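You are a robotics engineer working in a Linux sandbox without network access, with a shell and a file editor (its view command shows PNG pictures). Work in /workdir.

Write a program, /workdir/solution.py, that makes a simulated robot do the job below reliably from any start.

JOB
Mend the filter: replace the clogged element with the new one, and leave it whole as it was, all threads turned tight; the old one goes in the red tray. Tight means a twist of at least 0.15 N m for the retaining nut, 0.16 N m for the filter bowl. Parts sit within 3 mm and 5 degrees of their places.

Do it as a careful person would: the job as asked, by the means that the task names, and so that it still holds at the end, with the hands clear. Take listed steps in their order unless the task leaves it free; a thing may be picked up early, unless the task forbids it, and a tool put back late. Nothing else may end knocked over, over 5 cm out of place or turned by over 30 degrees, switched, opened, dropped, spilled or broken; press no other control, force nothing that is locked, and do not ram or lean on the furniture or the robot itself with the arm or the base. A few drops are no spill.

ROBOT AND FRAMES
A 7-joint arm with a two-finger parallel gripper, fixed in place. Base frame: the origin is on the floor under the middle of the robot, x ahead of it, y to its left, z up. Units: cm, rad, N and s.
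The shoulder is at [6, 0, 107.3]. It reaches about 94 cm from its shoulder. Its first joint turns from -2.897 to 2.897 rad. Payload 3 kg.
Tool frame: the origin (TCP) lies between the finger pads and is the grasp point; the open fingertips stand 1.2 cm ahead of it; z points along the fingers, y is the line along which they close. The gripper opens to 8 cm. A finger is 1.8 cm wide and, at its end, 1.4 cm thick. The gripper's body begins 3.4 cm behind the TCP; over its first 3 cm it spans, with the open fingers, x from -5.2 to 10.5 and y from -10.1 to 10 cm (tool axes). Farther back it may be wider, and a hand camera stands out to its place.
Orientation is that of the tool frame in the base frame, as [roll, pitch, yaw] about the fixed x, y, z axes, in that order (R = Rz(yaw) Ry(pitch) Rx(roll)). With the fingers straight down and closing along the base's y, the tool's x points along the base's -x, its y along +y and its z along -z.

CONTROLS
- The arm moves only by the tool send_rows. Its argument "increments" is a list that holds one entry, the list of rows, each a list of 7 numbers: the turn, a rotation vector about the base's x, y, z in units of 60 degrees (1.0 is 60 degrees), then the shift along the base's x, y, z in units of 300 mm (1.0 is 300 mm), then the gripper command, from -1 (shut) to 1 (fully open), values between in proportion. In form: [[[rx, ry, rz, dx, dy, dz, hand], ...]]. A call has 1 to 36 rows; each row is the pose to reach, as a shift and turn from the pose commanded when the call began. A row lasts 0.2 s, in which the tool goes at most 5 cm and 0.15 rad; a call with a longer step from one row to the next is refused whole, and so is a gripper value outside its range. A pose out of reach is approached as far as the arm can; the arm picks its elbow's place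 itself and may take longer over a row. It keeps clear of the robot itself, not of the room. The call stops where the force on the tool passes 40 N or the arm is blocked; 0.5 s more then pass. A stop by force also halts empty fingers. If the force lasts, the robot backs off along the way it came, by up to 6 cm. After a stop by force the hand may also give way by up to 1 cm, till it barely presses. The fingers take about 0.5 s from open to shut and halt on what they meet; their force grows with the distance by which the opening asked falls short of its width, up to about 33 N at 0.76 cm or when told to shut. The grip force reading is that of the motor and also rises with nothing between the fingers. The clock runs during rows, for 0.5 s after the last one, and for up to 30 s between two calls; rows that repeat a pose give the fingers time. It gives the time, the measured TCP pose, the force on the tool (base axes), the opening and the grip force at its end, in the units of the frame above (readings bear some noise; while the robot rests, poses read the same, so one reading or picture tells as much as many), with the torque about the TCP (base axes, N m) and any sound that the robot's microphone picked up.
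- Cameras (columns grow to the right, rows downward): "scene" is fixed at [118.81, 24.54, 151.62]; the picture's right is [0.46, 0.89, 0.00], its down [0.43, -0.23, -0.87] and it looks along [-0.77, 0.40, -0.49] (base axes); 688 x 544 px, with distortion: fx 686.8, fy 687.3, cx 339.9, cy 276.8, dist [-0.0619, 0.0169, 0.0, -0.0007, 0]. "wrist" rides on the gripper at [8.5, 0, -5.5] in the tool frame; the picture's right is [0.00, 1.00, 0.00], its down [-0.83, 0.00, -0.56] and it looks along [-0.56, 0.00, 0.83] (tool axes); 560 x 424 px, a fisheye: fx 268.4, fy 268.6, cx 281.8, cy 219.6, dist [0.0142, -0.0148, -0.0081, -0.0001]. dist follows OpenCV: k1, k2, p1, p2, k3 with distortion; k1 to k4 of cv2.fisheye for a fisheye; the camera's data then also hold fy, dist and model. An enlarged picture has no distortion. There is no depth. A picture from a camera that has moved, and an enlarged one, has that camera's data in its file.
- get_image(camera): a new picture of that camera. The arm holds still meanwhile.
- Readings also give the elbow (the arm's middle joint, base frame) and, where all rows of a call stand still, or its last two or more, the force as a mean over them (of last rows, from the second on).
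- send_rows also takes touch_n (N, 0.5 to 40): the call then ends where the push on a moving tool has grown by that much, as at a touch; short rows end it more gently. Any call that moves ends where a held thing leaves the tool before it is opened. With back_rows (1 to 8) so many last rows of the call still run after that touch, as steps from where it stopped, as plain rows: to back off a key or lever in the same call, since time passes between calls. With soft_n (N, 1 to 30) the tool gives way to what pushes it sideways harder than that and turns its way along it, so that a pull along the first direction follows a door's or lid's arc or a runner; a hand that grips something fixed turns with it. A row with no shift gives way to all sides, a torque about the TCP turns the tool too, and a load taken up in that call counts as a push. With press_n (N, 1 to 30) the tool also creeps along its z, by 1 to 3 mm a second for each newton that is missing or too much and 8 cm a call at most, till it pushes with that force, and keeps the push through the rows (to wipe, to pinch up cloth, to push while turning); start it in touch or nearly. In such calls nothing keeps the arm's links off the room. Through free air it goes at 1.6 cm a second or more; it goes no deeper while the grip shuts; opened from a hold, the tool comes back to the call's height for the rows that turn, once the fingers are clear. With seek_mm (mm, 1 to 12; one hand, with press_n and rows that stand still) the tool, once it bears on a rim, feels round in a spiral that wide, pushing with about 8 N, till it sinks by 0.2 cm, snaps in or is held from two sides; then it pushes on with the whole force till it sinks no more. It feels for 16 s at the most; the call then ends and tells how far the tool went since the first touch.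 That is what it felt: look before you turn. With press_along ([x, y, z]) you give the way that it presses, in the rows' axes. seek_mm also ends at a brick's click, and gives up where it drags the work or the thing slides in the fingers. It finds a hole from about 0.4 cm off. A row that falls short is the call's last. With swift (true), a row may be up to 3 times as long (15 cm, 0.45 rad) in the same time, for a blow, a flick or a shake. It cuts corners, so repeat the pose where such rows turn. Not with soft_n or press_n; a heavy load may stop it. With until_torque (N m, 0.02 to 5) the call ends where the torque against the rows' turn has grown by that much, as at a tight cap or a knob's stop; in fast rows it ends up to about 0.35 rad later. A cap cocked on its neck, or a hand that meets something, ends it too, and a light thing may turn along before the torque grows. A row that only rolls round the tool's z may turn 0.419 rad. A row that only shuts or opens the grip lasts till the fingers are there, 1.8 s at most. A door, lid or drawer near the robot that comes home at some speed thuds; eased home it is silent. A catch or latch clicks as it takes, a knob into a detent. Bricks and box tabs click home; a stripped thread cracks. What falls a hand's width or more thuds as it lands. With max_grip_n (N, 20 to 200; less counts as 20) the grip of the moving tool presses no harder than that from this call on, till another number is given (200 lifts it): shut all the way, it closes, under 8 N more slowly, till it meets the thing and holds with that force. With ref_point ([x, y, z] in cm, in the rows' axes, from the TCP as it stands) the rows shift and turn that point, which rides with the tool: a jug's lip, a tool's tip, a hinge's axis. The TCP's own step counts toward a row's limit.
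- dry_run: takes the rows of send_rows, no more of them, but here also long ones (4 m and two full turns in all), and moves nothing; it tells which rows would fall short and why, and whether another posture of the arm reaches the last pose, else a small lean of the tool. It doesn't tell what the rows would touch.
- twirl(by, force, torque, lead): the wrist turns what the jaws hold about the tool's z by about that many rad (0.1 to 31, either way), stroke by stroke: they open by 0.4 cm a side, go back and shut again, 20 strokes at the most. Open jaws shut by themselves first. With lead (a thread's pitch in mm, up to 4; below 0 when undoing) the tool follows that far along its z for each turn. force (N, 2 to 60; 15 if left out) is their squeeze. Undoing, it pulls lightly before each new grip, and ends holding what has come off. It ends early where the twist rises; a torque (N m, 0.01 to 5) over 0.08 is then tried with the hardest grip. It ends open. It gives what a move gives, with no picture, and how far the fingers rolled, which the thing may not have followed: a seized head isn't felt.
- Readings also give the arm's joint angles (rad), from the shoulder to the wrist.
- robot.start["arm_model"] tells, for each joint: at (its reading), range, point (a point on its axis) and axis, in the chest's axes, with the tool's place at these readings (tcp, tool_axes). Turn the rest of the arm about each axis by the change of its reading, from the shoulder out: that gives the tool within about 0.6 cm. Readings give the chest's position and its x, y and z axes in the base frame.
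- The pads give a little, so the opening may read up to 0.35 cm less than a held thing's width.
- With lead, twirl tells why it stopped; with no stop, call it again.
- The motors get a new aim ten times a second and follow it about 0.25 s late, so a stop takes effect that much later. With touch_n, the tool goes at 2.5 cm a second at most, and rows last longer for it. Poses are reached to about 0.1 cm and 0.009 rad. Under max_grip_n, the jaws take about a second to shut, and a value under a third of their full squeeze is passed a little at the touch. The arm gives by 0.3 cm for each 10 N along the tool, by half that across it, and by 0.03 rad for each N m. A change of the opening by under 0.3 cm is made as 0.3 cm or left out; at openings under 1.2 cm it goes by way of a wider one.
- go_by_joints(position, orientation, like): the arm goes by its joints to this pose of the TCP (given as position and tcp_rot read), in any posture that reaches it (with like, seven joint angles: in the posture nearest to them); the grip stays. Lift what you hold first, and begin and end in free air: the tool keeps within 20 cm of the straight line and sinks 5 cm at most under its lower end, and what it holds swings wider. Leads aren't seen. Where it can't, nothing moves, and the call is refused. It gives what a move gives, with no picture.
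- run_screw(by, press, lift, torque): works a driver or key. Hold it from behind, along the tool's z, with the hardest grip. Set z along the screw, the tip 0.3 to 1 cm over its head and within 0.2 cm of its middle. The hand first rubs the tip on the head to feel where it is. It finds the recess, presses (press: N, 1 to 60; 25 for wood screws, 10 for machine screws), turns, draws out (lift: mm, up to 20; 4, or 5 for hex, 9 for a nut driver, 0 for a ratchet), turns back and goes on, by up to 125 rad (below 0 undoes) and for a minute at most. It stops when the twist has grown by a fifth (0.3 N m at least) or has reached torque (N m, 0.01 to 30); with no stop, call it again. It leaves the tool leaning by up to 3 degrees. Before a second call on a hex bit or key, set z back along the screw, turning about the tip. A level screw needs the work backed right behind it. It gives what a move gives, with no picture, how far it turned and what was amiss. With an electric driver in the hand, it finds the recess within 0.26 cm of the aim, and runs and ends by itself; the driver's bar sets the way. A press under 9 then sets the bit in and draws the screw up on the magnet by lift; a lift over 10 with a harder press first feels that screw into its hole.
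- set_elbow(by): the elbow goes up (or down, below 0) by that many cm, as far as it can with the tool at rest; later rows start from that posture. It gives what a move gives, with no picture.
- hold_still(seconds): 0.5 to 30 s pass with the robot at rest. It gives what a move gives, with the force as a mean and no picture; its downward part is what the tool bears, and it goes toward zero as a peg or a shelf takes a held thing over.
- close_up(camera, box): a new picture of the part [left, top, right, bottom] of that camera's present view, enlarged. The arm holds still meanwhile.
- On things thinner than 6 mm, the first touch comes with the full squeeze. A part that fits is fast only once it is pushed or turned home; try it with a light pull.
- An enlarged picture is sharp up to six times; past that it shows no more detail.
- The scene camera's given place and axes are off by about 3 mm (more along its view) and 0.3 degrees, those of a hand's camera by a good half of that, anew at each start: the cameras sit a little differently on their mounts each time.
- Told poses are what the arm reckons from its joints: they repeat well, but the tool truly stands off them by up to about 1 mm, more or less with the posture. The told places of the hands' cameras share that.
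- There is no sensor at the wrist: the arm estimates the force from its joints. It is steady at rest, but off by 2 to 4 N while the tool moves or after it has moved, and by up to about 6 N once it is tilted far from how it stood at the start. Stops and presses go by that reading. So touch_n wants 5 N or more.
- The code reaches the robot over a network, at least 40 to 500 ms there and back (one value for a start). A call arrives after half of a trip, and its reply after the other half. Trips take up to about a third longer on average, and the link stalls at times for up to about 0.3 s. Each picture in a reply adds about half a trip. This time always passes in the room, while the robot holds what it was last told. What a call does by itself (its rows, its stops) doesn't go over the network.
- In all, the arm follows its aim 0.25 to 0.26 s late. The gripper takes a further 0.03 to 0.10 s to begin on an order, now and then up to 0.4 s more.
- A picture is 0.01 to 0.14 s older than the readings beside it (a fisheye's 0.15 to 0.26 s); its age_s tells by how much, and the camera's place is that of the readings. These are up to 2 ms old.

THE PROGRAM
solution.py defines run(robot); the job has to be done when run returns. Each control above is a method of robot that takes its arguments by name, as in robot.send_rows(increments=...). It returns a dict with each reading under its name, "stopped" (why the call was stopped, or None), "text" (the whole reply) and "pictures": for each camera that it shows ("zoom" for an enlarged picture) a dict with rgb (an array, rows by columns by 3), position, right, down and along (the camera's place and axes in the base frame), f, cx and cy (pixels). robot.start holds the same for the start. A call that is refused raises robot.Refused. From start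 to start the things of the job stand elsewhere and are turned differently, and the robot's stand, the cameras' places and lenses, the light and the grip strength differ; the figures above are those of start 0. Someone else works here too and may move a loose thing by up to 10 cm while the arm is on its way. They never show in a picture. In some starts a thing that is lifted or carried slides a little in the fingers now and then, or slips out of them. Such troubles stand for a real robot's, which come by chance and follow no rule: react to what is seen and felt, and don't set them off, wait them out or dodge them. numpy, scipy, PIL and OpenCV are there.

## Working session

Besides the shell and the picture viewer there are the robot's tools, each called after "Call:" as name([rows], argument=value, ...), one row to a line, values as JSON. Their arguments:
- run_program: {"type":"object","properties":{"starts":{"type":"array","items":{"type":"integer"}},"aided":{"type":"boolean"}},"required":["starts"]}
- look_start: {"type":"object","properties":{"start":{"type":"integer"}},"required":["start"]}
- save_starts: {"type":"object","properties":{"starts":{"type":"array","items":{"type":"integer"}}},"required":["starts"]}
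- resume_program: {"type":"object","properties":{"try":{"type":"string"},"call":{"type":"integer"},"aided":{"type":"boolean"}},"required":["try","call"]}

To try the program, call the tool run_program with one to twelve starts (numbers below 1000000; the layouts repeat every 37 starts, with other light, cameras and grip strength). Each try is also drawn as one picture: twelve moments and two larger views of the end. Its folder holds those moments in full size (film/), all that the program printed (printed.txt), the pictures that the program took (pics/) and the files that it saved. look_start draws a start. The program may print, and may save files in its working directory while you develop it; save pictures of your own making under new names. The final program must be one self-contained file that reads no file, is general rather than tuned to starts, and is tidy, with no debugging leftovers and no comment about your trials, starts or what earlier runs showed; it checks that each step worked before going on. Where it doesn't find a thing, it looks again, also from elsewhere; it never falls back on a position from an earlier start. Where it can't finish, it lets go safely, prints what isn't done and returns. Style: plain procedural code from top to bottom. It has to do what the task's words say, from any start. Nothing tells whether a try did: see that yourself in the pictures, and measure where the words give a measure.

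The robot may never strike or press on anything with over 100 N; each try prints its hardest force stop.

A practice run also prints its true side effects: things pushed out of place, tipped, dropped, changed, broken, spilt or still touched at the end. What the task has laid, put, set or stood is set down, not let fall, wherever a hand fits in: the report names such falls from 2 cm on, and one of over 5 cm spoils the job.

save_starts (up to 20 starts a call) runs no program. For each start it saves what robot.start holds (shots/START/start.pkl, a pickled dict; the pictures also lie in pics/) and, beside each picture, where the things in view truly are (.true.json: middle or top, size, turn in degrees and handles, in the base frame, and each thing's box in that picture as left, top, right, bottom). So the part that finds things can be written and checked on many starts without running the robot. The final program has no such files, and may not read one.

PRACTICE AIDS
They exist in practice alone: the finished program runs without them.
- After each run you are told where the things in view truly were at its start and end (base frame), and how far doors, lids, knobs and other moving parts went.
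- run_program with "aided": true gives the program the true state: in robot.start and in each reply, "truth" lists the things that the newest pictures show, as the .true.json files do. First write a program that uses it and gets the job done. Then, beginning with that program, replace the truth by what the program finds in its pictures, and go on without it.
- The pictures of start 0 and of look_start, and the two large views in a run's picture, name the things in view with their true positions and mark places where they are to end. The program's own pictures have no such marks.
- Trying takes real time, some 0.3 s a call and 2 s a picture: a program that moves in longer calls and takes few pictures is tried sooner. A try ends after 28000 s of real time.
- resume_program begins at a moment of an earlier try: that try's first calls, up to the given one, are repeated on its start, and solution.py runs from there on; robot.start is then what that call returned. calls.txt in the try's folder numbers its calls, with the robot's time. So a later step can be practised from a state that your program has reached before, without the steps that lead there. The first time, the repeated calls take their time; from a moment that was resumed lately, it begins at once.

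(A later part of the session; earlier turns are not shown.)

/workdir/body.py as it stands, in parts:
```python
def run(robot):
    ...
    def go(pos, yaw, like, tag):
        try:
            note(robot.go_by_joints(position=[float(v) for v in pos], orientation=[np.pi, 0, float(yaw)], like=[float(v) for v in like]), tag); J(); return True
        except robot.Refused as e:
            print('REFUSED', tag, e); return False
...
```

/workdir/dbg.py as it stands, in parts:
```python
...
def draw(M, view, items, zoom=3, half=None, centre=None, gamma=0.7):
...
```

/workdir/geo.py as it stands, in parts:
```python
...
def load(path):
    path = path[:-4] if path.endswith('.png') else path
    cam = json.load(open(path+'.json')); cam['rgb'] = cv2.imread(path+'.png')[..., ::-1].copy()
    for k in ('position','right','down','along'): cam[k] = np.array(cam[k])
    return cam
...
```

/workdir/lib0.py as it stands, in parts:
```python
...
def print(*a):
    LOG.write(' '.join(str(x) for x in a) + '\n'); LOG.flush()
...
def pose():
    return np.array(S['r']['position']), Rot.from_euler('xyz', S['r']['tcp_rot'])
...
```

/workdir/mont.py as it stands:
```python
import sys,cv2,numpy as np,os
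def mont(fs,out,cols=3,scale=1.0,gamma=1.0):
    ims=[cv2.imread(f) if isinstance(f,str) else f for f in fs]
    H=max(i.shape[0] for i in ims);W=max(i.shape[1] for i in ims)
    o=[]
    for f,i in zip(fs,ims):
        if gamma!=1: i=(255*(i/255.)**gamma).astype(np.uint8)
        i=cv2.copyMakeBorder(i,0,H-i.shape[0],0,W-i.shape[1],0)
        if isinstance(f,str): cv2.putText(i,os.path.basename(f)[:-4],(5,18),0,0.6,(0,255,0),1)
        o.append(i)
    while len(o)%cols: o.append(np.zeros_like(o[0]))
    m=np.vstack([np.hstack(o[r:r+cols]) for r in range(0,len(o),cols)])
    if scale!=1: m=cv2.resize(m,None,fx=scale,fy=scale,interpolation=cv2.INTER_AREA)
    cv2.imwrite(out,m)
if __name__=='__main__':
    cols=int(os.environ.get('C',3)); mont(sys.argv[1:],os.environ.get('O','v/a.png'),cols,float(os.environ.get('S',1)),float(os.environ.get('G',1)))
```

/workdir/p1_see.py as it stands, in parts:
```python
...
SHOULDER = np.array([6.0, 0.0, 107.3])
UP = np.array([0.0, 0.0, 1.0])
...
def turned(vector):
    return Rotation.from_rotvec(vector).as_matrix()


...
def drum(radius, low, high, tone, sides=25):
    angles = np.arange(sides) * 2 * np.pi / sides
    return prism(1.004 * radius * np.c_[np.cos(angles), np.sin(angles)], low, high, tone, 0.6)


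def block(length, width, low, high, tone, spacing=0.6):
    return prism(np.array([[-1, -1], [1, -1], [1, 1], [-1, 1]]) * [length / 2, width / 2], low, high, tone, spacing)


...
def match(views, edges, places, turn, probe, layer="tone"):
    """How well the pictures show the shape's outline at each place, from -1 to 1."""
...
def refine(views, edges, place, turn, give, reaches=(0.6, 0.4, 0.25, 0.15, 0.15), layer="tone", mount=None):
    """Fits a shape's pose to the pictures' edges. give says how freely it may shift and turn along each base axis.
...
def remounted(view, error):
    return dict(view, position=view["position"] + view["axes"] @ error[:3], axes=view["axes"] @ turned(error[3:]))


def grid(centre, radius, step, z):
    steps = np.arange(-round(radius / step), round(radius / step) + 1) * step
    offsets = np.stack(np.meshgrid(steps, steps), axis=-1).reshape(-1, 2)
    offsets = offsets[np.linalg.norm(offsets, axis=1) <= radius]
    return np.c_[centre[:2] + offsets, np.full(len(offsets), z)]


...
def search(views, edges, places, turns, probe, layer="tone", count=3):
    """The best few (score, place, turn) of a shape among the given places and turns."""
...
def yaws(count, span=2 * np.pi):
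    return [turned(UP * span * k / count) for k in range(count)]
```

```bash
cd /workdir; sed -i 's|    view\["pink"\] = .*|    view["pink"] = np.maximum(red - 2 * green + blue, 40) + 40|' p1_see.py; cat > /tmp/m.py <<'EOF'
import sys,warnings,time; sys.path.insert(0,'/workdir'); warnings.simplefilter('ignore')
from dims import *
BOARDS={0:(26.9,102.7,11),1:(24,88.2,-43),5:(80,30.3,-75),7:(21,100.2,-3),18:(24.8,106.4,0),20:(54.2,77.1,14),22:(11.5,103.5,0),23:(24.7,102.9,6),28:(16.3,101.2,-7),6:(9,107.9,-16),36:(20.2,93.7,20)}
F=np.vstack([block(12,10,0,0.6,-1,1.2),drum(2.89,3.2,12.05,-1,13),drum(1.65,12.05,14.2,-1,7),drum(3.57,3,3.1,1,13)])
PL=block(12,10,0,0.6,-1); TR=block(11,11,0,3.5,1,1.5); BD=block(42,0.3,0,30,1,2.5)
EL=np.vstack([drum(2,0,0.4,-1,13),drum(2,4.8,5.2,-1,13),drum(1.9,0.4,4.8,-0.3,7)])
LEAN=turned([-np.radians(28),0,0])
o=[]
for i,V,t in D:
    V=V[:4]; c=np.array([*t['filter bowl']['centre'][:2],74]); t0=time.time()
    s,p,R=search(V,F,grid(c+[1,.5,0],2.5,0.4,74),yaws(24,np.pi),0.4,count=1)[0]
    m=np.zeros(6); p,R=refine(V,PL,p,R,[1,1,0.05,0,0,0.1],mount=m); V=[remounted(v,m) for v in V]
    if R[:,1]@(p-SHOULDER)<0: R=R@turned(UP*np.pi)
    line='%d F %.2f %.2f plate %.2f %.1fs'%(i,s,np.linalg.norm(p-c),match(V,PL,p[None],R,0.2)[0],time.time()-t0); t0=time.time()
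    T=search(V,TR,grid(p,32,1.0,74),yaws(6,np.pi/2),0.9,'pink',2); tp,tR=refine(V,TR,*T[0][1:],[1,1,0,0,0,0.3],(1,0.6,0.4,0.3),'pink')
    line+=' | T %.2f %.2f %.1fs'%(T[0][0],np.linalg.norm(tp[:2]-t['red tray']['top'][:2]),time.time()-t0); t0=time.time()
    g=grid(p+R[:,1]*21,20,1.3,74)
    B=search(V,BD,g,[turned(UP*a)@R@LEAN for a in np.arange(-0.6,0.61,0.06)],1.1,count=4); bp,bR=refine(V,BD,*B[0][1:],[1,1,0,0,0,0.1],(1.5,1,0.6,0.4))
    mid=bp+bR[:,2]*15
    line+=' | B %.2f %.2f %s %.1f %.1fs'%(B[0][0],B[-1][0],(mid[:2]-BOARDS[i][:2]).round(1),np.degrees(np.arctan2(bR[1,0],bR[0,0]))-BOARDS[i][2],time.time()-t0); t0=time.time()
    g=grid(p,36,0.5,74); g=g[np.linalg.norm(g-p,axis=1)>7]
    E=search(V,EL,g,[np.eye(3)],0.35,count=4); ep,_=refine(V,EL,*E[0][1:],[1,1,0,0,0,0])
    line+=' | E %.2f %s %.2f %.1fs'%(E[0][0],[(round(float(s),2),((q-p)@R)[:2].round().tolist()) for s,q,_ in E[1:2]],np.linalg.norm(ep[:2]-t['new element']['centre'][:2]),time.time()-t0)
    print(line)
    o.append(draw(M,V[1],[(PL,p,R),(TR,tp,tR),(BD,bp,bR),(EL,ep,np.eye(3))],1,gamma=1))
mont(o[:6],'v/a.png',3)
EOF
python3 /tmp/m.py
```

```text
0 F 0.56 0.07 plate 0.69 0.6s | T 1.00 0.10 0.8s | B 0.96 0.54 [ 0.6 -2.1] 0.2 1.0s | E 0.64 [(0.53, [-29.0, -11.0])] 0.07 2.4s
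1 F 0.48 0.10 plate 0.68 0.5s | T 0.99 0.23 0.7s | B 0.75 0.45 [-1.5 -1.5] 0.8 0.9s | E 0.56 [(0.46, [9.0, 33.0])] 0.09 3.1s
18 F 0.54 0.05 plate 0.71 0.5s | T 0.99 0.08 0.7s | B 0.83 0.56 [ 0.  -2.3] 0.0 1.0s | E 0.77 [(0.4, [-30.0, -10.0])] 0.20 2.7s
20 F 0.53 0.17 plate 0.70 0.5s | T 1.00 0.19 0.7s | B 0.79 0.53 [ 0.5 -2.3] 0.2 1.0s | E 0.72 [(0.42, [-26.0, 4.0])] 0.18 2.9s
22 F 0.57 0.05 plate 0.73 0.5s | T 0.99 0.10 0.8s | B 0.84 0.52 [-0.  -2.2] -0.4 1.0s | E 0.83 [(0.51, [25.0, 24.0])] 0.10 2.8s
23 F 0.57 0.02 plate 0.75 0.5s | T 1.00 0.17 0.7s | B 0.93 0.49 [ 0.1 -2.2] -0.0 1.0s | E 0.76 [(0.38, [33.0, 13.0])] 0.24 2.3s
28 F 0.55 0.15 plate 0.73 0.6s | T 0.99 0.14 0.8s | B 0.88 0.54 [-0.1 -2.3] -0.0 1.0s | E 0.61 [(0.47, [-30.0, -10.0])] 0.11 2.2s
5 F 0.60 0.11 plate 0.74 0.5s | T 1.00 0.13 0.7s | B 0.83 0.57 [-2.3 -0.4] 0.1 1.0s | E 0.69 [(0.43, [-30.0, -11.0])] 0.10 2.3s
7 F 0.49 0.09 plate 0.72 0.5s | T 0.99 0.03 0.7s | B 0.76 0.51 [-0.2 -2.1] 0.2 1.0s | E 0.68 [(0.44, [-30.0, -11.0])] 0.17 2.3s
6 F 0.49 0.27 plate 0.66 0.5s | T 0.97 0.16 0.7s | B 0.85 0.45 [-0.5 -2.3] -0.4 1.0s | E 0.67 [(0.48, [-30.0, -11.0])] 0.26 2.3s
36 F 0.51 0.02 plate 0.74 0.5s | T 1.00 0.05 0.7s | B 0.78 0.56 [ 0.7 -2.1] -0.1 0.9s | E 0.74 [(0.42, [-30.0, -11.0])] 0.16 2.6s
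```

View /workdir/v/a.png

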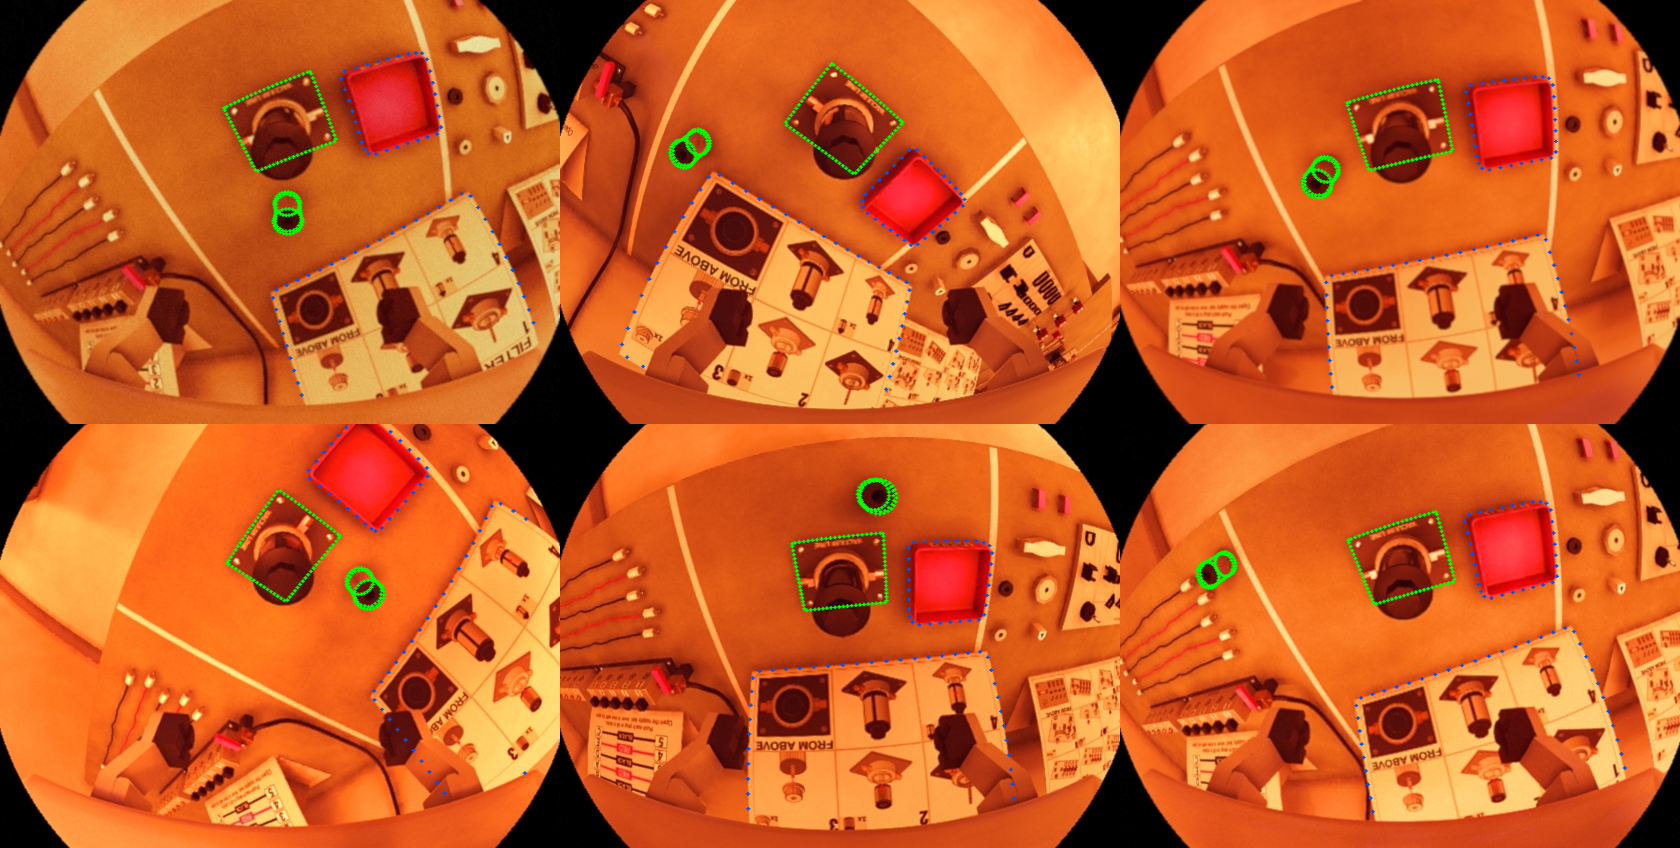

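```bash
cd /workdir; cat > p1_see.py <<'EOF'
"""Replaces the element of a bench filter: bowl off, nut off, old element out, new one in, nut and bowl on, tight."""
import cv2
import numpy as np
from scipy import ndimage
from scipy.spatial.transform import Rotation

BENCH = 74.0
SHOULDER = np.array([6.0, 0.0, 107.3])
UP = np.array([0.0, 0.0, 1.0])
LEVEL = np.eye(3)


# ---------------------------------------------------------------- shapes

def unit(v):
    return v / np.maximum(np.linalg.norm(v, axis=-1, keepdims=True), 1e-9)


def turned(vector):
    return Rotation.from_rotvec(vector).as_matrix()


def drum(radius, low, high, tone=0.0):
    """A cylinder about z. Its tone is its contrast with what lies round it: below 0 dark, above 0 pale."""
    return dict(middle=np.array([0, 0, (low + high) / 2]), half=np.array([0, 0, (high - low) / 2]),
                radius=radius, tone=tone)


def block(xs, ys, zs, tone=0.0):
    spans = np.array([xs, ys, zs], float)
    return dict(middle=spans.mean(axis=1), half=np.ptp(spans, axis=1) / 2, radius=0.0, tone=tone)


def edge_samples(piece, spacing):
    """Samples along a piece's edges: point, direction, the normals of the two faces that meet there, tone."""
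    if piece["radius"]:
        angles = np.linspace(0, 2 * np.pi, int(8 / spacing) * 2 + 1, endpoint=False)
        corners = piece["radius"] / np.cos(angles[1] / 2) * np.c_[np.cos(angles), np.sin(angles), 0 * angles]
    else:
        corners = np.array([[-1, -1, 0], [1, -1, 0], [1, 1, 0], [-1, 1, 0]]) * piece["half"]
    sides = np.roll(corners, -1, axis=0) - corners
    normals = unit(np.cross(sides, UP))
    rise = piece["half"][2] * UP
    rows = []
    for i, (corner, side) in enumerate(zip(corners + piece["middle"], sides)):
        count = max(1, round(np.linalg.norm(side) / spacing))
        for share in (np.arange(count) + 0.5) / count:
            rows += [[*(corner + share * side + end * rise), *unit(side), *normals[i], *(end * UP)] for end in (-1, 1)]
        count = round(2 * rise[2] / spacing)
        for share in (np.arange(count) + 0.5) / max(count, 1):
            rows.append([*(corner + (2 * share - 1) * rise), *UP, *normals[i], *normals[i - 1]])
    return np.c_[rows, np.full(len(rows), piece["tone"])]


def shape(*pieces, spacing=0.6, layer="tone", **facts):
    """A rigid thing, with fine edge samples for fitting and rough ones for searching."""
    fine, rough = (np.vstack([edge_samples(piece, step) for piece in pieces]) for step in (spacing, 2.2 * spacing))
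    return dict(facts, pieces=pieces, points=fine[:, :3], fine=fine[fine[:, 12] != 0], rough=rough[rough[:, 12] != 0],
                layer=layer)


def distance(points, pieces, place, turn):
    """Signed distance of base-frame points from the pieces of a thing at that pose."""
    local = (points - place) @ turn
    nearest = np.full(local.shape[:-1], np.inf)
    for piece in pieces:
        x, y, z = np.moveaxis(abs(local - piece["middle"]) - piece["half"], -1, 0)
        flat = np.hypot(np.maximum(x, 0), np.maximum(y, 0)) + np.minimum(np.maximum(x, y), 0) - piece["radius"]
        nearest = np.minimum(nearest, np.hypot(np.maximum(flat, 0), np.maximum(z, 0)) + np.minimum(np.maximum(flat, z), 0))
    return nearest


def fingers(opening):
    half = opening / 2
    return [block((-0.9, 0.9), sorted((side * half, side * (half + thick))), zs)
            for side in (-1, 1) for thick, zs in ((1.5, (-1.2, 1.2)), (2.8, (-3.4, -1.2)))]


PALM = [block((-5.2, 3.5), (-10.1, 10.1), (-11, -3.4)), block((3.5, 10.5), (-3.5, 3.5), (-9, -3.4)), drum(6.5, -30, -11)]

# The origin of each thing is the middle of its foot.
HEAD = shape(block((-6, 6), (-5, 5), (0, 0.6), -0.25), drum(3.57, 0.6, 3.2), block((-5.8, 5.8), (-0.9, 0.9), (0.6, 2.8)),
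             drum(0.3, 3.2, 9.6))
FILTER = shape(block((-6, 6), (-5, 5), (0, 0.6), -0.25), drum(3.57, 3.0, 3.1, 0.25), drum(2.89, 3.2, 12.05, -0.25),
               drum(1.65, 12.05, 14.2, -0.25))
TRAY = shape(block((-5.5, 5.5), (-5.5, 5.5), (0, 3.5), 0.25), layer="pink")
BOARD = shape(block((-21, 21), (0, 0.3), (0, 30), 0.15), spacing=1.2)
BOWL = shape(drum(2.87, 0, 1.3, -0.25), drum(2.8, 1.3, 8.4, -0.1), drum(2.89, 8.4, 8.85, -0.35), drum(1.63, 8.85, 11, -0.2))
NUT = shape(drum(1.58, 0, 0.35, 0.15), drum(1.25, 0.35, 1.8, 0.1), drum(0.33, 1.8, 1.8, -0.2))
NEW = shape(drum(1.98, 0, 0.4, -0.25), drum(1.85, 0.4, 4.8, -0.08), drum(1.98, 4.8, 5.2, -0.45))
OLD = shape(drum(1.98, 0, 5.2, -0.4))


# ---------------------------------------------------------------- pictures

def as_view(picture):
    view = dict(picture, position=np.array(picture["position"], float), hiders=[],
                axes=np.array([picture["right"], picture["down"], picture["along"]], float).T)
    red, green, blue = cv2.split(cv2.GaussianBlur(picture["rgb"].astype(np.float32), (0, 0), 0.6))
    view["tone"] = 0.3 * red + green + blue + 5
    view["pink"] = np.maximum(red - 2 * green + blue, 40) + 40
    return view


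def remounted(view, error):
    """The view with its camera shifted and turned by an error given in the camera's own axes."""
    return dict(view, position=view["position"] + view["axes"] @ error[:3], axes=view["axes"] @ turned(error[3:]))


def project(view, points):
    """Pixels of base-frame points, and whether the picture holds them."""
    x, y, z = ((points - view["position"]) @ view["axes"]).T
    if view.get("model") == "fisheye":
        off = np.maximum(np.hypot(x, y), 1e-9)
        angle = np.arctan2(off, z)
        scale = angle * np.polyval([*view["dist"][::-1], 1], angle ** 2) / off
        a, b, seen = x * scale, y * scale, (angle < 1.05) & (y < 0.76 * z)
    else:
        k1, k2, p1, p2, k3 = view.get("dist", [0] * 5)
        a, b = x / np.maximum(z, 1), y / np.maximum(z, 1)
        r2 = a * a + b * b
        scale, seen = np.polyval([k3, k2, k1, 1], r2), (z > 1) & (r2 < 1)
        a, b = a * scale + 2 * p1 * a * b + p2 * (r2 + 2 * a * a), b * scale + p1 * (r2 + 2 * b * b) + 2 * p2 * a * b
    u, v = view["f"] * a + view["cx"] - 0.5, view.get("fy", view["f"]) * b + view["cy"] - 0.5
    rows, columns = view["tone"].shape
    return u, v, seen & (u > 1) & (v > 1) & (u < columns - 2) & (v < rows - 2)


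def sample(view, points, layer="tone"):
    """A layer of the picture at base-frame points; NaN where the picture doesn't hold them."""
    u, v, seen = project(view, points.reshape(-1, 3))
    values = np.full(len(u), np.nan)
    values[seen] = ndimage.map_coordinates(view[layer], [v[seen], u[seen]], order=1)
    return values.reshape(points.shape[:-1])


def hidden(view, points, hiders, margin=0.0):
    """Whether any of the (pieces, place, turn) stands between these points and the camera."""
    rays = view["position"] - points
    steps = points[:, None] + np.linspace(0, 0.9, 60)[:, None] ** 1.5 * rays[:, None]
    return np.any([distance(steps, *hider).min(axis=1) < margin for hider in hiders] + [np.zeros(len(points), bool)], axis=0)


def outline(view, edges, places, turn):
    """The edge samples on a thing's outline at each place: which place, point, outward direction and tone."""
    points, along, first, second = (edges[:, k:k + 3] @ turn.T for k in (0, 3, 6, 9))
    to_camera = view["position"] - places
    facing = [to_camera @ normal.T - np.sum(points * normal, axis=1) for normal in (first, second)]
    owner, index = np.nonzero(facing[0] * facing[1] < 0)
    across = unit(np.cross(along[index], to_camera[owner] - points[index]))
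    across *= np.sign(np.sum(across * (first + second)[index], axis=1))[:, None]
    return owner, places[owner] + points[index], across, edges[index, 12]


def open_outline(view, thing, place, turn):
    """The outline samples of a thing at one pose that nothing hides."""
    _, points, across, tone = outline(view, thing["fine"], place[None], turn)
    keep = ~hidden(view, points + 0.05 * across + 0.1 * unit(view["position"] - points), [(thing["pieces"], place, turn)])
    keep &= ~hidden(view, points, view["hiders"], 0.15)
    return points[keep], across[keep], tone[keep]


def agreement(view, points, across, tone, probe, layer):
    """How much of its expected contrast each outline sample shows; NaN outside the picture."""
    inside, outside = sample(view, points - probe * across, layer), sample(view, points + probe * across, layer)
    return np.clip(np.sign(tone) * (inside - outside) / (inside + outside), -abs(tone), abs(tone))


def rough_match(views, thing, places, turn, probe):
    """How well the pictures show the thing's outline at each of many places, up to 1."""
    shown, expected, whole = np.zeros((3, len(places)))
    for view in views:
        owner, points, across, tone = outline(view, thing["rough"], places, turn)
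        contrast = agreement(view, points, across, tone, probe, thing["layer"])
        shown += np.bincount(owner, np.nan_to_num(contrast), len(places))
        expected += np.bincount(owner, np.isfinite(contrast) * abs(tone), len(places))
        whole += np.bincount(owner, abs(tone), len(places))
    return shown / np.maximum(expected, 0.4 * whole + 1e-9)


def fine_match(views, thing, place, turn):
    """How well the pictures show the thing's unhidden outline at exactly this pose, up to 1."""
    shown, expected, count = 0.0, 1e-9, 0
    for view in views:
        points, across, tone = open_outline(view, thing, place, turn)
        probe = np.clip(1.6 * np.linalg.norm(place - view["position"]) / view["f"], 0.13, 0.4)
        contrast = agreement(view, points, across, tone, probe, thing["layer"])
        seen = np.isfinite(contrast)
        shown, expected, count = shown + contrast[seen].sum(), expected + abs(tone[seen]).sum(), count + seen.sum()
    return shown / expected * min(1.0, count / 20)


def edge_offsets(view, thing, place, turn, reach):
    """Outline samples, their outward directions, how far out the picture has each edge, and how clearly."""
    points, across, tone = open_outline(view, thing, place, turn)
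    stride = np.maximum(reach / 8, 0.3 * np.linalg.norm(points - view["position"], axis=1) / view["f"])
    lines = points[:, None] + (stride[:, None] * np.arange(-11, 12))[..., None] * across[:, None]
    profile = np.nan_to_num(sample(view, lines, thing["layer"]))
    drop = (profile[:, :-6] - profile[:, 6:]) / (profile.mean(axis=1) * tone + 1e-9)[:, None] * profile.all(axis=1)[:, None]
    spots = np.arange(-8, 9)
    best = np.argmax(drop * (1 - 0.4 * (spots / 8) ** 2), axis=1)
    peak = drop[np.arange(len(best)), best]
    crest = np.maximum(drop - 0.6 * peak[:, None], 0) * (abs(spots - spots[best][:, None]) <= 4)
    offset = stride * (crest @ spots) / np.maximum(crest.sum(axis=1), 1e-9)
    return points, across, offset, np.clip(peak - 0.2, 0, 1) * np.minimum(abs(tone) / 0.2, 1)


def refine(views, thing, place, turn, give, reach=0.6, pivot=0.0, mount=None):
    """Fits a thing's pose to the pictures' edges. The six numbers of give say how freely it shifts along and turns
    about each base axis. With mount, the error of the camera's mount is fitted too and added to it."""
    give = np.r_[give, [0.12] * 3, [0.002] * 3] if mount is not None else np.r_[give, [0] * 6]
    moved = np.zeros(12)
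    for width in np.maximum(reach * np.array([1, 1, 0.6, 0.4, 0.25, 0.2]), 0.14):
        centre = place + pivot * turn[:, 2]
        rows, offsets, weights = [], [], []
        for view in views:
            view = remounted(view, give[6:] * moved[6:])
            points, across, offset, clarity = edge_offsets(view, thing, place, turn, width)
            rows.append(np.c_[across, np.cross(points - centre, across), -across @ view["axes"],
                              -np.cross(points - view["position"], across) @ view["axes"]])
            offsets.append(offset)
            weights.append(clarity)
        rows, offsets, weights = np.vstack(rows) * give, np.concatenate(offsets), np.concatenate(weights)
        step = np.zeros(12)
        for tolerance in np.array([2, 1, 0.5, 0.3, 0.3, 0.3]) * width:
            pull = rows.T * weights / (1 + ((offsets - rows @ step) / tolerance) ** 2) ** 2 / 0.08 ** 2
            step = np.linalg.solve(pull @ rows + np.eye(12), pull @ offsets - moved)
        moved += step
        turn = turned((give * step)[3:6]) @ turn
        place = centre + (give * step)[:3] - pivot * turn[:, 2]
    if mount is not None:
        mount += give[6:] * moved[6:]
    return place, turn


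def grid(centre, radius, step, z=BENCH):
    steps = np.arange(-round(radius / step), round(radius / step) + 1) * step
    offsets = np.stack(np.meshgrid(steps, steps), axis=-1).reshape(-1, 2)
    offsets = offsets[np.linalg.norm(offsets, axis=1) <= radius]
    return np.c_[centre[:2] + offsets, np.full(len(offsets), z)]


def yaws(count, span=2 * np.pi):
    return [turned(UP * span * k / count) for k in range(count)]


def search(views, thing, places, turns, probe, count=4):
    """The best few (score, place, turn) of a thing among the given places and turns, set apart from each other."""
    scores = np.array([rough_match(views, thing, places, turn, probe) for turn in turns])
    best, scores, found = scores.argmax(axis=0), scores.max(axis=0), []
    while len(found) < count and np.any(scores > 0):
        k = np.argmax(scores)
        found.append((scores[k], places[k], turns[best[k]]))
        scores[np.linalg.norm(places - places[k], axis=1) < 2] = 0
    return found


def best_fit(views, thing, places, turns, probe, count=4, spin=0.0):
    """Searches, fits the best few on the level, and gives the (score, place, turn) that the pictures bear out best."""
    fits = [refine(views, thing, place, turn, [1, 1, 0, 0, 0, spin], 1.5 * probe)
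            for _, place, turn in search(views, thing, places, turns, probe, count)]
    return max([(fine_match(views, thing, *fit), *fit) for fit in fits] + [(0.0, None, None)], key=lambda fit: fit[0])
EOF
cat > dbg.py <<'EOF'
import cv2, numpy as np
from scipy.spatial.transform import Rotation
def draw(M, view, items, zoom=3, half=None, centre=None, gamma=0.7):
    im=(255*(view['rgb'][...,::-1]/255.)**gamma).astype(np.uint8)
    im=cv2.resize(im,None,fx=zoom,fy=zoom,interpolation=cv2.INTER_CUBIC)
    for thing,place,turn in items:
        P,n,t=M.open_outline(view,thing,np.array(place,float),turn)
        u,v,ok=M.project(view,P)
        for a,b,tt in zip(u[ok],v[ok],t[ok]):
            cv2.circle(im,(int((a+.5)*zoom*16-8),int((b+.5)*zoom*16-8)),22,(0,255,0) if tt<0 else (255,80,0),-1,cv2.LINE_AA,4)
    if half:
        u,v,ok=M.project(view,np.array([centre],float)); x,y=int(u[0]*zoom),int(v[0]*zoom)
        im=cv2.getRectSubPix(im,(2*half,2*half),(x,y))
    return im
CAM=np.array([[0,1,0],[-0.829,0,-0.559],[-0.559,0,0.829]]).T
def tool_of(view):
    R=Rotation.from_matrix(view['axes']@np.linalg.inv(CAM)).as_matrix()
    return view['position']-R@[8.5,0,-5.5],R
EOF
grep -nE "retaining nut|^(move|roll|pull|press|twirl)" runs/011_start3/log.txt | sed -n '108,150p' | sed -E 's/ force:.*opening/ op/; s/finger_force.*//' | cut -c1-110; python3 -c "
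import json
for n in ('139','148','150','129','132','185','188','194','176'):
    d=json.load(open(f'runs/011_start3/pics/{n}_wrist.json')); print(n,d['position'],d['along'])"
```

```text
173:roll | t: 277.5 p: [24.69, 67.99, 85.06] r: [-3.142, -0.005, -0.136] op: 2.97 
174:roll | t: 279.0 p: [24.69, 68.06, 85.07] r: [-3.136, 0.002, -1.234] op: 2.97 
175:roll | t: 280.6 p: [24.69, 68.05, 85.07] r: [3.138, 0.002, -2.339] op: 2.97 
176:roll | t: 282.1 p: [24.67, 68.03, 85.07] r: [3.138, -0.001, 2.845] op: 2.97 
178:     retaining nut [24.3, 68.1, 84.5] -159.0 2
181:pull | t: 283.7 p: [24.71, 68.0, 85.06] r: [3.141, -0.001, 2.845] op: 2.97 
182:pull | t: 285.1 p: [24.71, 68.0, 85.18] r: [3.141, -0.002, 2.847] op: 2.97 
184:twirl | t: 346.8 p: [24.75, 67.99, 84.85] r: [3.131, -0.012, 2.323] op: 4.55 
186:     retaining nut [24.7, 68.0, 83.7] -3.0 0
189:twirl | t: 416.7 p: [24.75, 67.97, 84.62] r: [3.124, -0.003, 2.317] op: 3.86 
191:     retaining nut [24.7, 68.0, 83.4] -2.0 0
194:twirl | t: 459.3 p: [24.73, 68.02, 84.53] r: [-3.133, 0.005, -1.115] op: 3.86 
196:     retaining nut [24.7, 68.0, 83.3] -20.0 0
199:move | t: 460.8 p: [24.74, 68.02, 84.52] r: [-3.141, 0.004, -1.115] op: 5.15 
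200:move | t: 462.2 p: [24.69, 67.92, 92.03] r: [-3.138, -0.005, -1.115] op: 5.15 
201:move | t: 463.7 p: [24.66, 68.05, 92.01] r: [3.14, 0.004, -1.569] op: 5.15 
203:     retaining nut [24.7, 68.0, 83.3] -20.0 0
206:move | t: 466.1 p: [39.74, 72.99, 91.96] r: [3.138, -0.004, -1.574] op: 5.54 
207:move | t: 467.3 p: [39.74, 73.22, 88.45] r: [-3.136, 0.003, -1.566] op: 5.54 
209:     retaining nut [24.7, 68.0, 83.3] -20.0 0
212:move | t: 468.6 p: [39.61, 73.11, 88.32] r: [3.139, -0.005, -1.575] op: 5.54 
213:move | t: 470.1 p: [39.71, 73.12, 84.47] r: [-3.138, 0.002, -1.566] op: 5.54 
214:move | t: 471.8 p: [39.76, 73.1, 84.57] r: [3.138, 0.002, -1.566] op: 3.3 
215:move | t: 474.1 p: [39.54, 72.9, 95.19] r: [-3.138, 0.0, -1.566] op: 3.3 
216:move | t: 478.6 p: [24.85, 67.98, 95.1] r: [3.14, 0.007, 0.952] op: 3.3 
217:move | t: 480.4 p: [24.63, 67.99, 89.42] r: [3.138, -0.002, 0.971] op: 3.3 
221:     retaining nut [24.7, 68.0, 83.3] -20.0 0
224:move | t: 485.2 p: [24.75, 68.0, 88.34] r: [-3.138, 0.005, 0.965] op: 3.3 
226:     retaining nut [24.7, 68.0, 83.3] -20.0 0
229:press | t: 487.4 p: [24.75, 68.0, 88.34] r: [-3.138, 0.005, 0.965] op: 3.3 
230:roll | t: 488.9 p: [24.76, 67.99, 88.31] r: [-3.138, 0.005, -0.145] op: 3.3 
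231:roll | t: 490.4 p: [24.71, 67.97, 88.29] r: [-3.138, 0.005, -1.243] op: 3.3 
232:roll | t: 491.9 p: [24.7, 67.98, 88.25] r: [-3.138, 0.005, -2.344] op: 3.3 
233:roll | t: 493.4 p: [24.71, 68.0, 88.23] r: [-3.138, 0.005, 2.841] op: 3.3 
235:     retaining nut [24.7, 68.0, 83.3] -20.0 0
238:pull | t: 495.1 p: [24.71, 68.0, 88.23] r: [-3.138, 0.005, 2.841] op: 3.3 
239:pull | t: 496.5 p: [24.71, 68.0, 88.23] r: [-3.138, 0.005, 2.841] op: 3.3 
241:twirl | t: 565.7 p: [24.75, 67.99, 87.81] r: [-3.133, -0.004, -1.218] op: 5.08 
243:     retaining nut [24.7, 68.0, 83.3] -20.0 0
246:move | t: 567.2 p: [24.77, 67.99, 87.8] r: [3.14, 0.002, -1.218] op: 5.58 
247:move | t: 568.8 p: [24.68, 67.97, 97.06] r: [3.14, 0.002, -1.22] op: 5.58 
249:     retaining nut [24.7, 68.0, 83.3] -20.0 0
139 [21.67, 48.47, 85.07] [-0.0006, 0.5634, -0.8261]
148 [29.57, 75.01, 91.54] [-0.3228, -0.4602, -0.8271]
150 [29.55, 74.99, 90.58] [-0.3229, -0.4603, -0.827]
129 [24.67, 59.54, 94.99] [0.0033, 0.5638, -0.8259]
132 [24.69, 59.53, 86.88] [-0.0006, 0.5629, -0.8265]
185 [29.6, 74.94, 95.01] [-0.3243, -0.4561, -0.8288]
188 [29.6, 75.04, 93.81] [-0.325, -0.4637, -0.8243]
194 [16.54, 70.55, 93.68] [0.5411, -0.171, -0.8234]
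176 [39.7, 64.74, 93.87] [0.0009, 0.5643, -0.8256]
```

```bash
cd /workdir; grep -nE "nut|new element|bowl|^(move|  settle)" runs/011_start3/log.txt | awk -F: '$1>=118 && $1<=171' | grep -v clogged | sed -E 's/ force:.*opening/ op/; s/finger_force.*//' | cut -c1-100 | grep -vE "bowl \[39" ; cat > /tmp/m.py <<'EOF'
import sys,warnings,time; sys.path.insert(0,'/workdir'); warnings.simplefilter('ignore')
from mont import mont; from geo import load; import p1_see as M; from p1_see import *; from dbg import *
L=lambda n: as_view(load(f'runs/011_start3/pics/{n:03d}_wrist.png'))
c=np.array([24.7,68,74]); m=np.zeros(6)
p,R=refine([L(n) for n in (41,98,117,148,163,166,176,203)],HEAD,c,LEVEL,[1,1,.05,0,0,.1],mount=m); print(p,m.round(4))
o=[]
for n,thing,op,dz,piv in ((148,NUT,2.97,1.6,1),(150,NUT,2.97,1.6,1),(156,NUT,2.97,1.6,1),(86,NUT,2.5,1.9,1),(129,NEW,3.9,4.2,4.2),(132,NEW,3.9,4.2,4.2),(185,BOWL,3.3,10.5,10.5),(194,BOWL,3.3,10.5,10.5)):
    v=L(n); tp,tR=tool_of(v); v=remounted(v,m); v['hiders']=[(fingers(op),tp,tR)]
    p0=tp+tR[:,2]*dz
    C=search([v],thing,np.vstack([grid(p0,0.8,0.1,p0[2]+h) for h in (0,)]),[LEVEL],0.15,1)[0]
    q,Q=refine([v],thing,C[1],LEVEL,[.3,.3,.3,.05,.05,0],0.3,piv)
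    print(n,'tcp',tp.round(2),'centre',(q+Q[:,2]*{id(NUT):.9,id(NEW):2.6,id(BOWL):5.5}[id(thing)]).round(2),'tool',((q-tp)@tR).round(2),'tilt',np.degrees(Q[:,2]@tR)[:2].round(1),'score %.2f nominal %.2f'%(fine_match([v],thing,q,Q),fine_match([v],thing,p0,LEVEL)))
    o.append(draw(M,v,[(thing,q,Q)],3 if thing is NUT else 2,230,tp+tR[:,2]*dz/2))
mont(o,'v/a.png',4)
EOF
python3 /tmp/m.py
```

```text
118:move | t: 229.2 p: [24.71, 68.03, 92.04] r: [3.14, 0.0, -1.566] op: 5.97 
119:     new element [40.7, 58.5, 76.6] -15.0 0
120:     retaining nut [21.7, 57.0, 74.9] -71.0 0
123:move | t: 232.1 p: [40.73, 58.51, 92.02] r: [-3.138, -0.004, -1.574] op: 6.77 
124:move | t: 233.6 p: [40.71, 58.53, 82.25] r: [-3.141, 0.002, -1.576] op: 6.77 
125:     new element [46.3, 62.6, 76.6] -21.0 0
126:     retaining nut [21.7, 57.0, 74.9] -71.0 0
129:move | t: 235.3 p: [46.29, 62.61, 82.2] r: [3.138, 0.0, -1.567] op: 6.77 
130:move | t: 236.8 p: [46.27, 62.57, 78.16] r: [3.14, 0.002, -1.567] op: 6.77 
131:move | t: 238.5 p: [46.36, 62.54, 78.19] r: [-3.136, -0.003, -1.568] op: 3.93 
132:move | t: 241.0 p: [46.22, 62.62, 89.48] r: [3.14, 0.002, -1.567] op: 3.93 
133:move | t: 244.4 p: [24.77, 68.04, 89.5] r: [3.14, 0.002, -1.578] op: 3.93 
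134:     new element [24.7, 68.0, 87.9] -21.0 0
135:     retaining nut [21.7, 57.0, 74.9] -71.0 0
138:move | t: 248.2 p: [24.67, 67.95, 82.98] r: [-3.142, 0.002, -1.569] op: 3.93 
139:move | t: 250.8 p: [24.7, 68.0, 81.38] r: [-3.142, 0.0, -1.569] op: 3.93 
140:     new element [24.7, 68.0, 79.8] -21.0 0
141:     retaining nut [21.7, 57.0, 74.9] -71.0 0
144:move | t: 252.4 p: [24.7, 68.0, 81.38] r: [-3.142, 0.0, -1.569] op: 6.04 
145:move | t: 254.0 p: [24.71, 67.95, 91.93] r: [-3.142, 0.0, -1.569] op: 6.04 
146:     new element [24.7, 68.0, 79.8] -21.0 0
147:     retaining nut [21.7, 57.0, 74.9] -71.0 0
150:move | t: 255.9 p: [21.67, 57.03, 92.05] r: [-3.134, -0.004, -1.569] op: 5.64 
151:move | t: 257.6 p: [21.67, 56.98, 79.58] r: [3.141, 0.0, -1.567] op: 5.64 
152:     new element [24.7, 68.0, 79.8] -21.0 0
153:     retaining nut [21.7, 57.0, 74.9] -71.0 0
156:move | t: 258.9 p: [21.77, 57.03, 79.58] r: [3.141, 0.002, -1.578] op: 5.64 
157:move | t: 260.4 p: [21.64, 56.99, 75.62] r: [-3.141, -0.002, -1.569] op: 5.64 
158:move | t: 262.1 p: [21.64, 56.99, 75.61] r: [-3.141, -0.002, -1.569] op: 2.97 
159:move | t: 264.7 p: [21.72, 57.02, 87.05] r: [3.134, 0.004, -1.569] op: 2.97 
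160:move | t: 269.2 p: [24.67, 67.98, 87.02] r: [3.142, 0.0, 0.951] op: 2.97 
161:move | t: 270.3 p: [24.74, 68.03, 86.02] r: [-3.141, 0.0, 0.968] op: 2.97 
162:  settle | t: 271.5 p: [24.74, 68.03, 86.02] r: [-3.141, 0.0, 0.96] op: 2.97 
163:     new element [24.7, 68.0, 79.8] -21.0 0
164:     retaining nut [24.9, 68.3, 85.4] 93.0 2
167:move | t: 273.9 p: [24.7, 67.96, 85.07] r: [-3.141, 0.0, 0.96] op: 2.97 
168:     new element [24.7, 68.0, 79.8] -21.0 0
169:     retaining nut [24.9, 68.3, 84.5] 93.0 2
[24.6946984  68.00188279 73.97304807] [ 0.019   0.1745 -0.068   0.0003  0.0004  0.0002]
148 tcp [24.68 68.03 86.07] centre [24.89 68.34 85.4 ] tool [ 0.36 -0.    1.57] tilt [1.  0.1] score 0.75 nominal 0.14
150 tcp [24.66 68.01 85.11] centre [24.87 68.32 84.44] tool [ 0.36 -0.02  1.57] tilt [0.8 0.4] score 0.81 nominal 0.15
156 tcp [24.68 68.04 85.11] centre [24.35 68.15 84.4 ] tool [ 0.33 -0.    1.61] tilt [0.8 0.6] score 0.83 nominal 0.11
86 tcp [24.69 68.03 84.74] centre [24.69 68.06 83.74] tool [-0.01 -0.02  1.9 ] tilt [-0.4 -0.2] score 0.80 nominal 0.79
129 tcp [24.72 68.07 89.54] centre [24.74 68.1  87.89] tool [-0.04  0.    4.25] tilt [ 0.5 -0.4] score 0.74 nominal 0.75
132 tcp [24.68 68.06 81.42] centre [24.69 68.14 79.74] tool [-0.11  0.    4.28] tilt [ 0.6 -0.3] score 0.62 nominal 0.64
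185 tcp [24.68 68.   89.52] centre [24.65 67.96 84.31] tool [-1.000e-02  3.000e-02  1.071e+01] tilt [-0.4 -0.3] score 0.67 nominal 0.62
194 tcp [24.7  67.99 88.27] centre [24.77 67.95 83.06] tool [ 0.03  0.03 10.71] tilt [-0.6 -0.3] score 0.66 nominal 0.51
```

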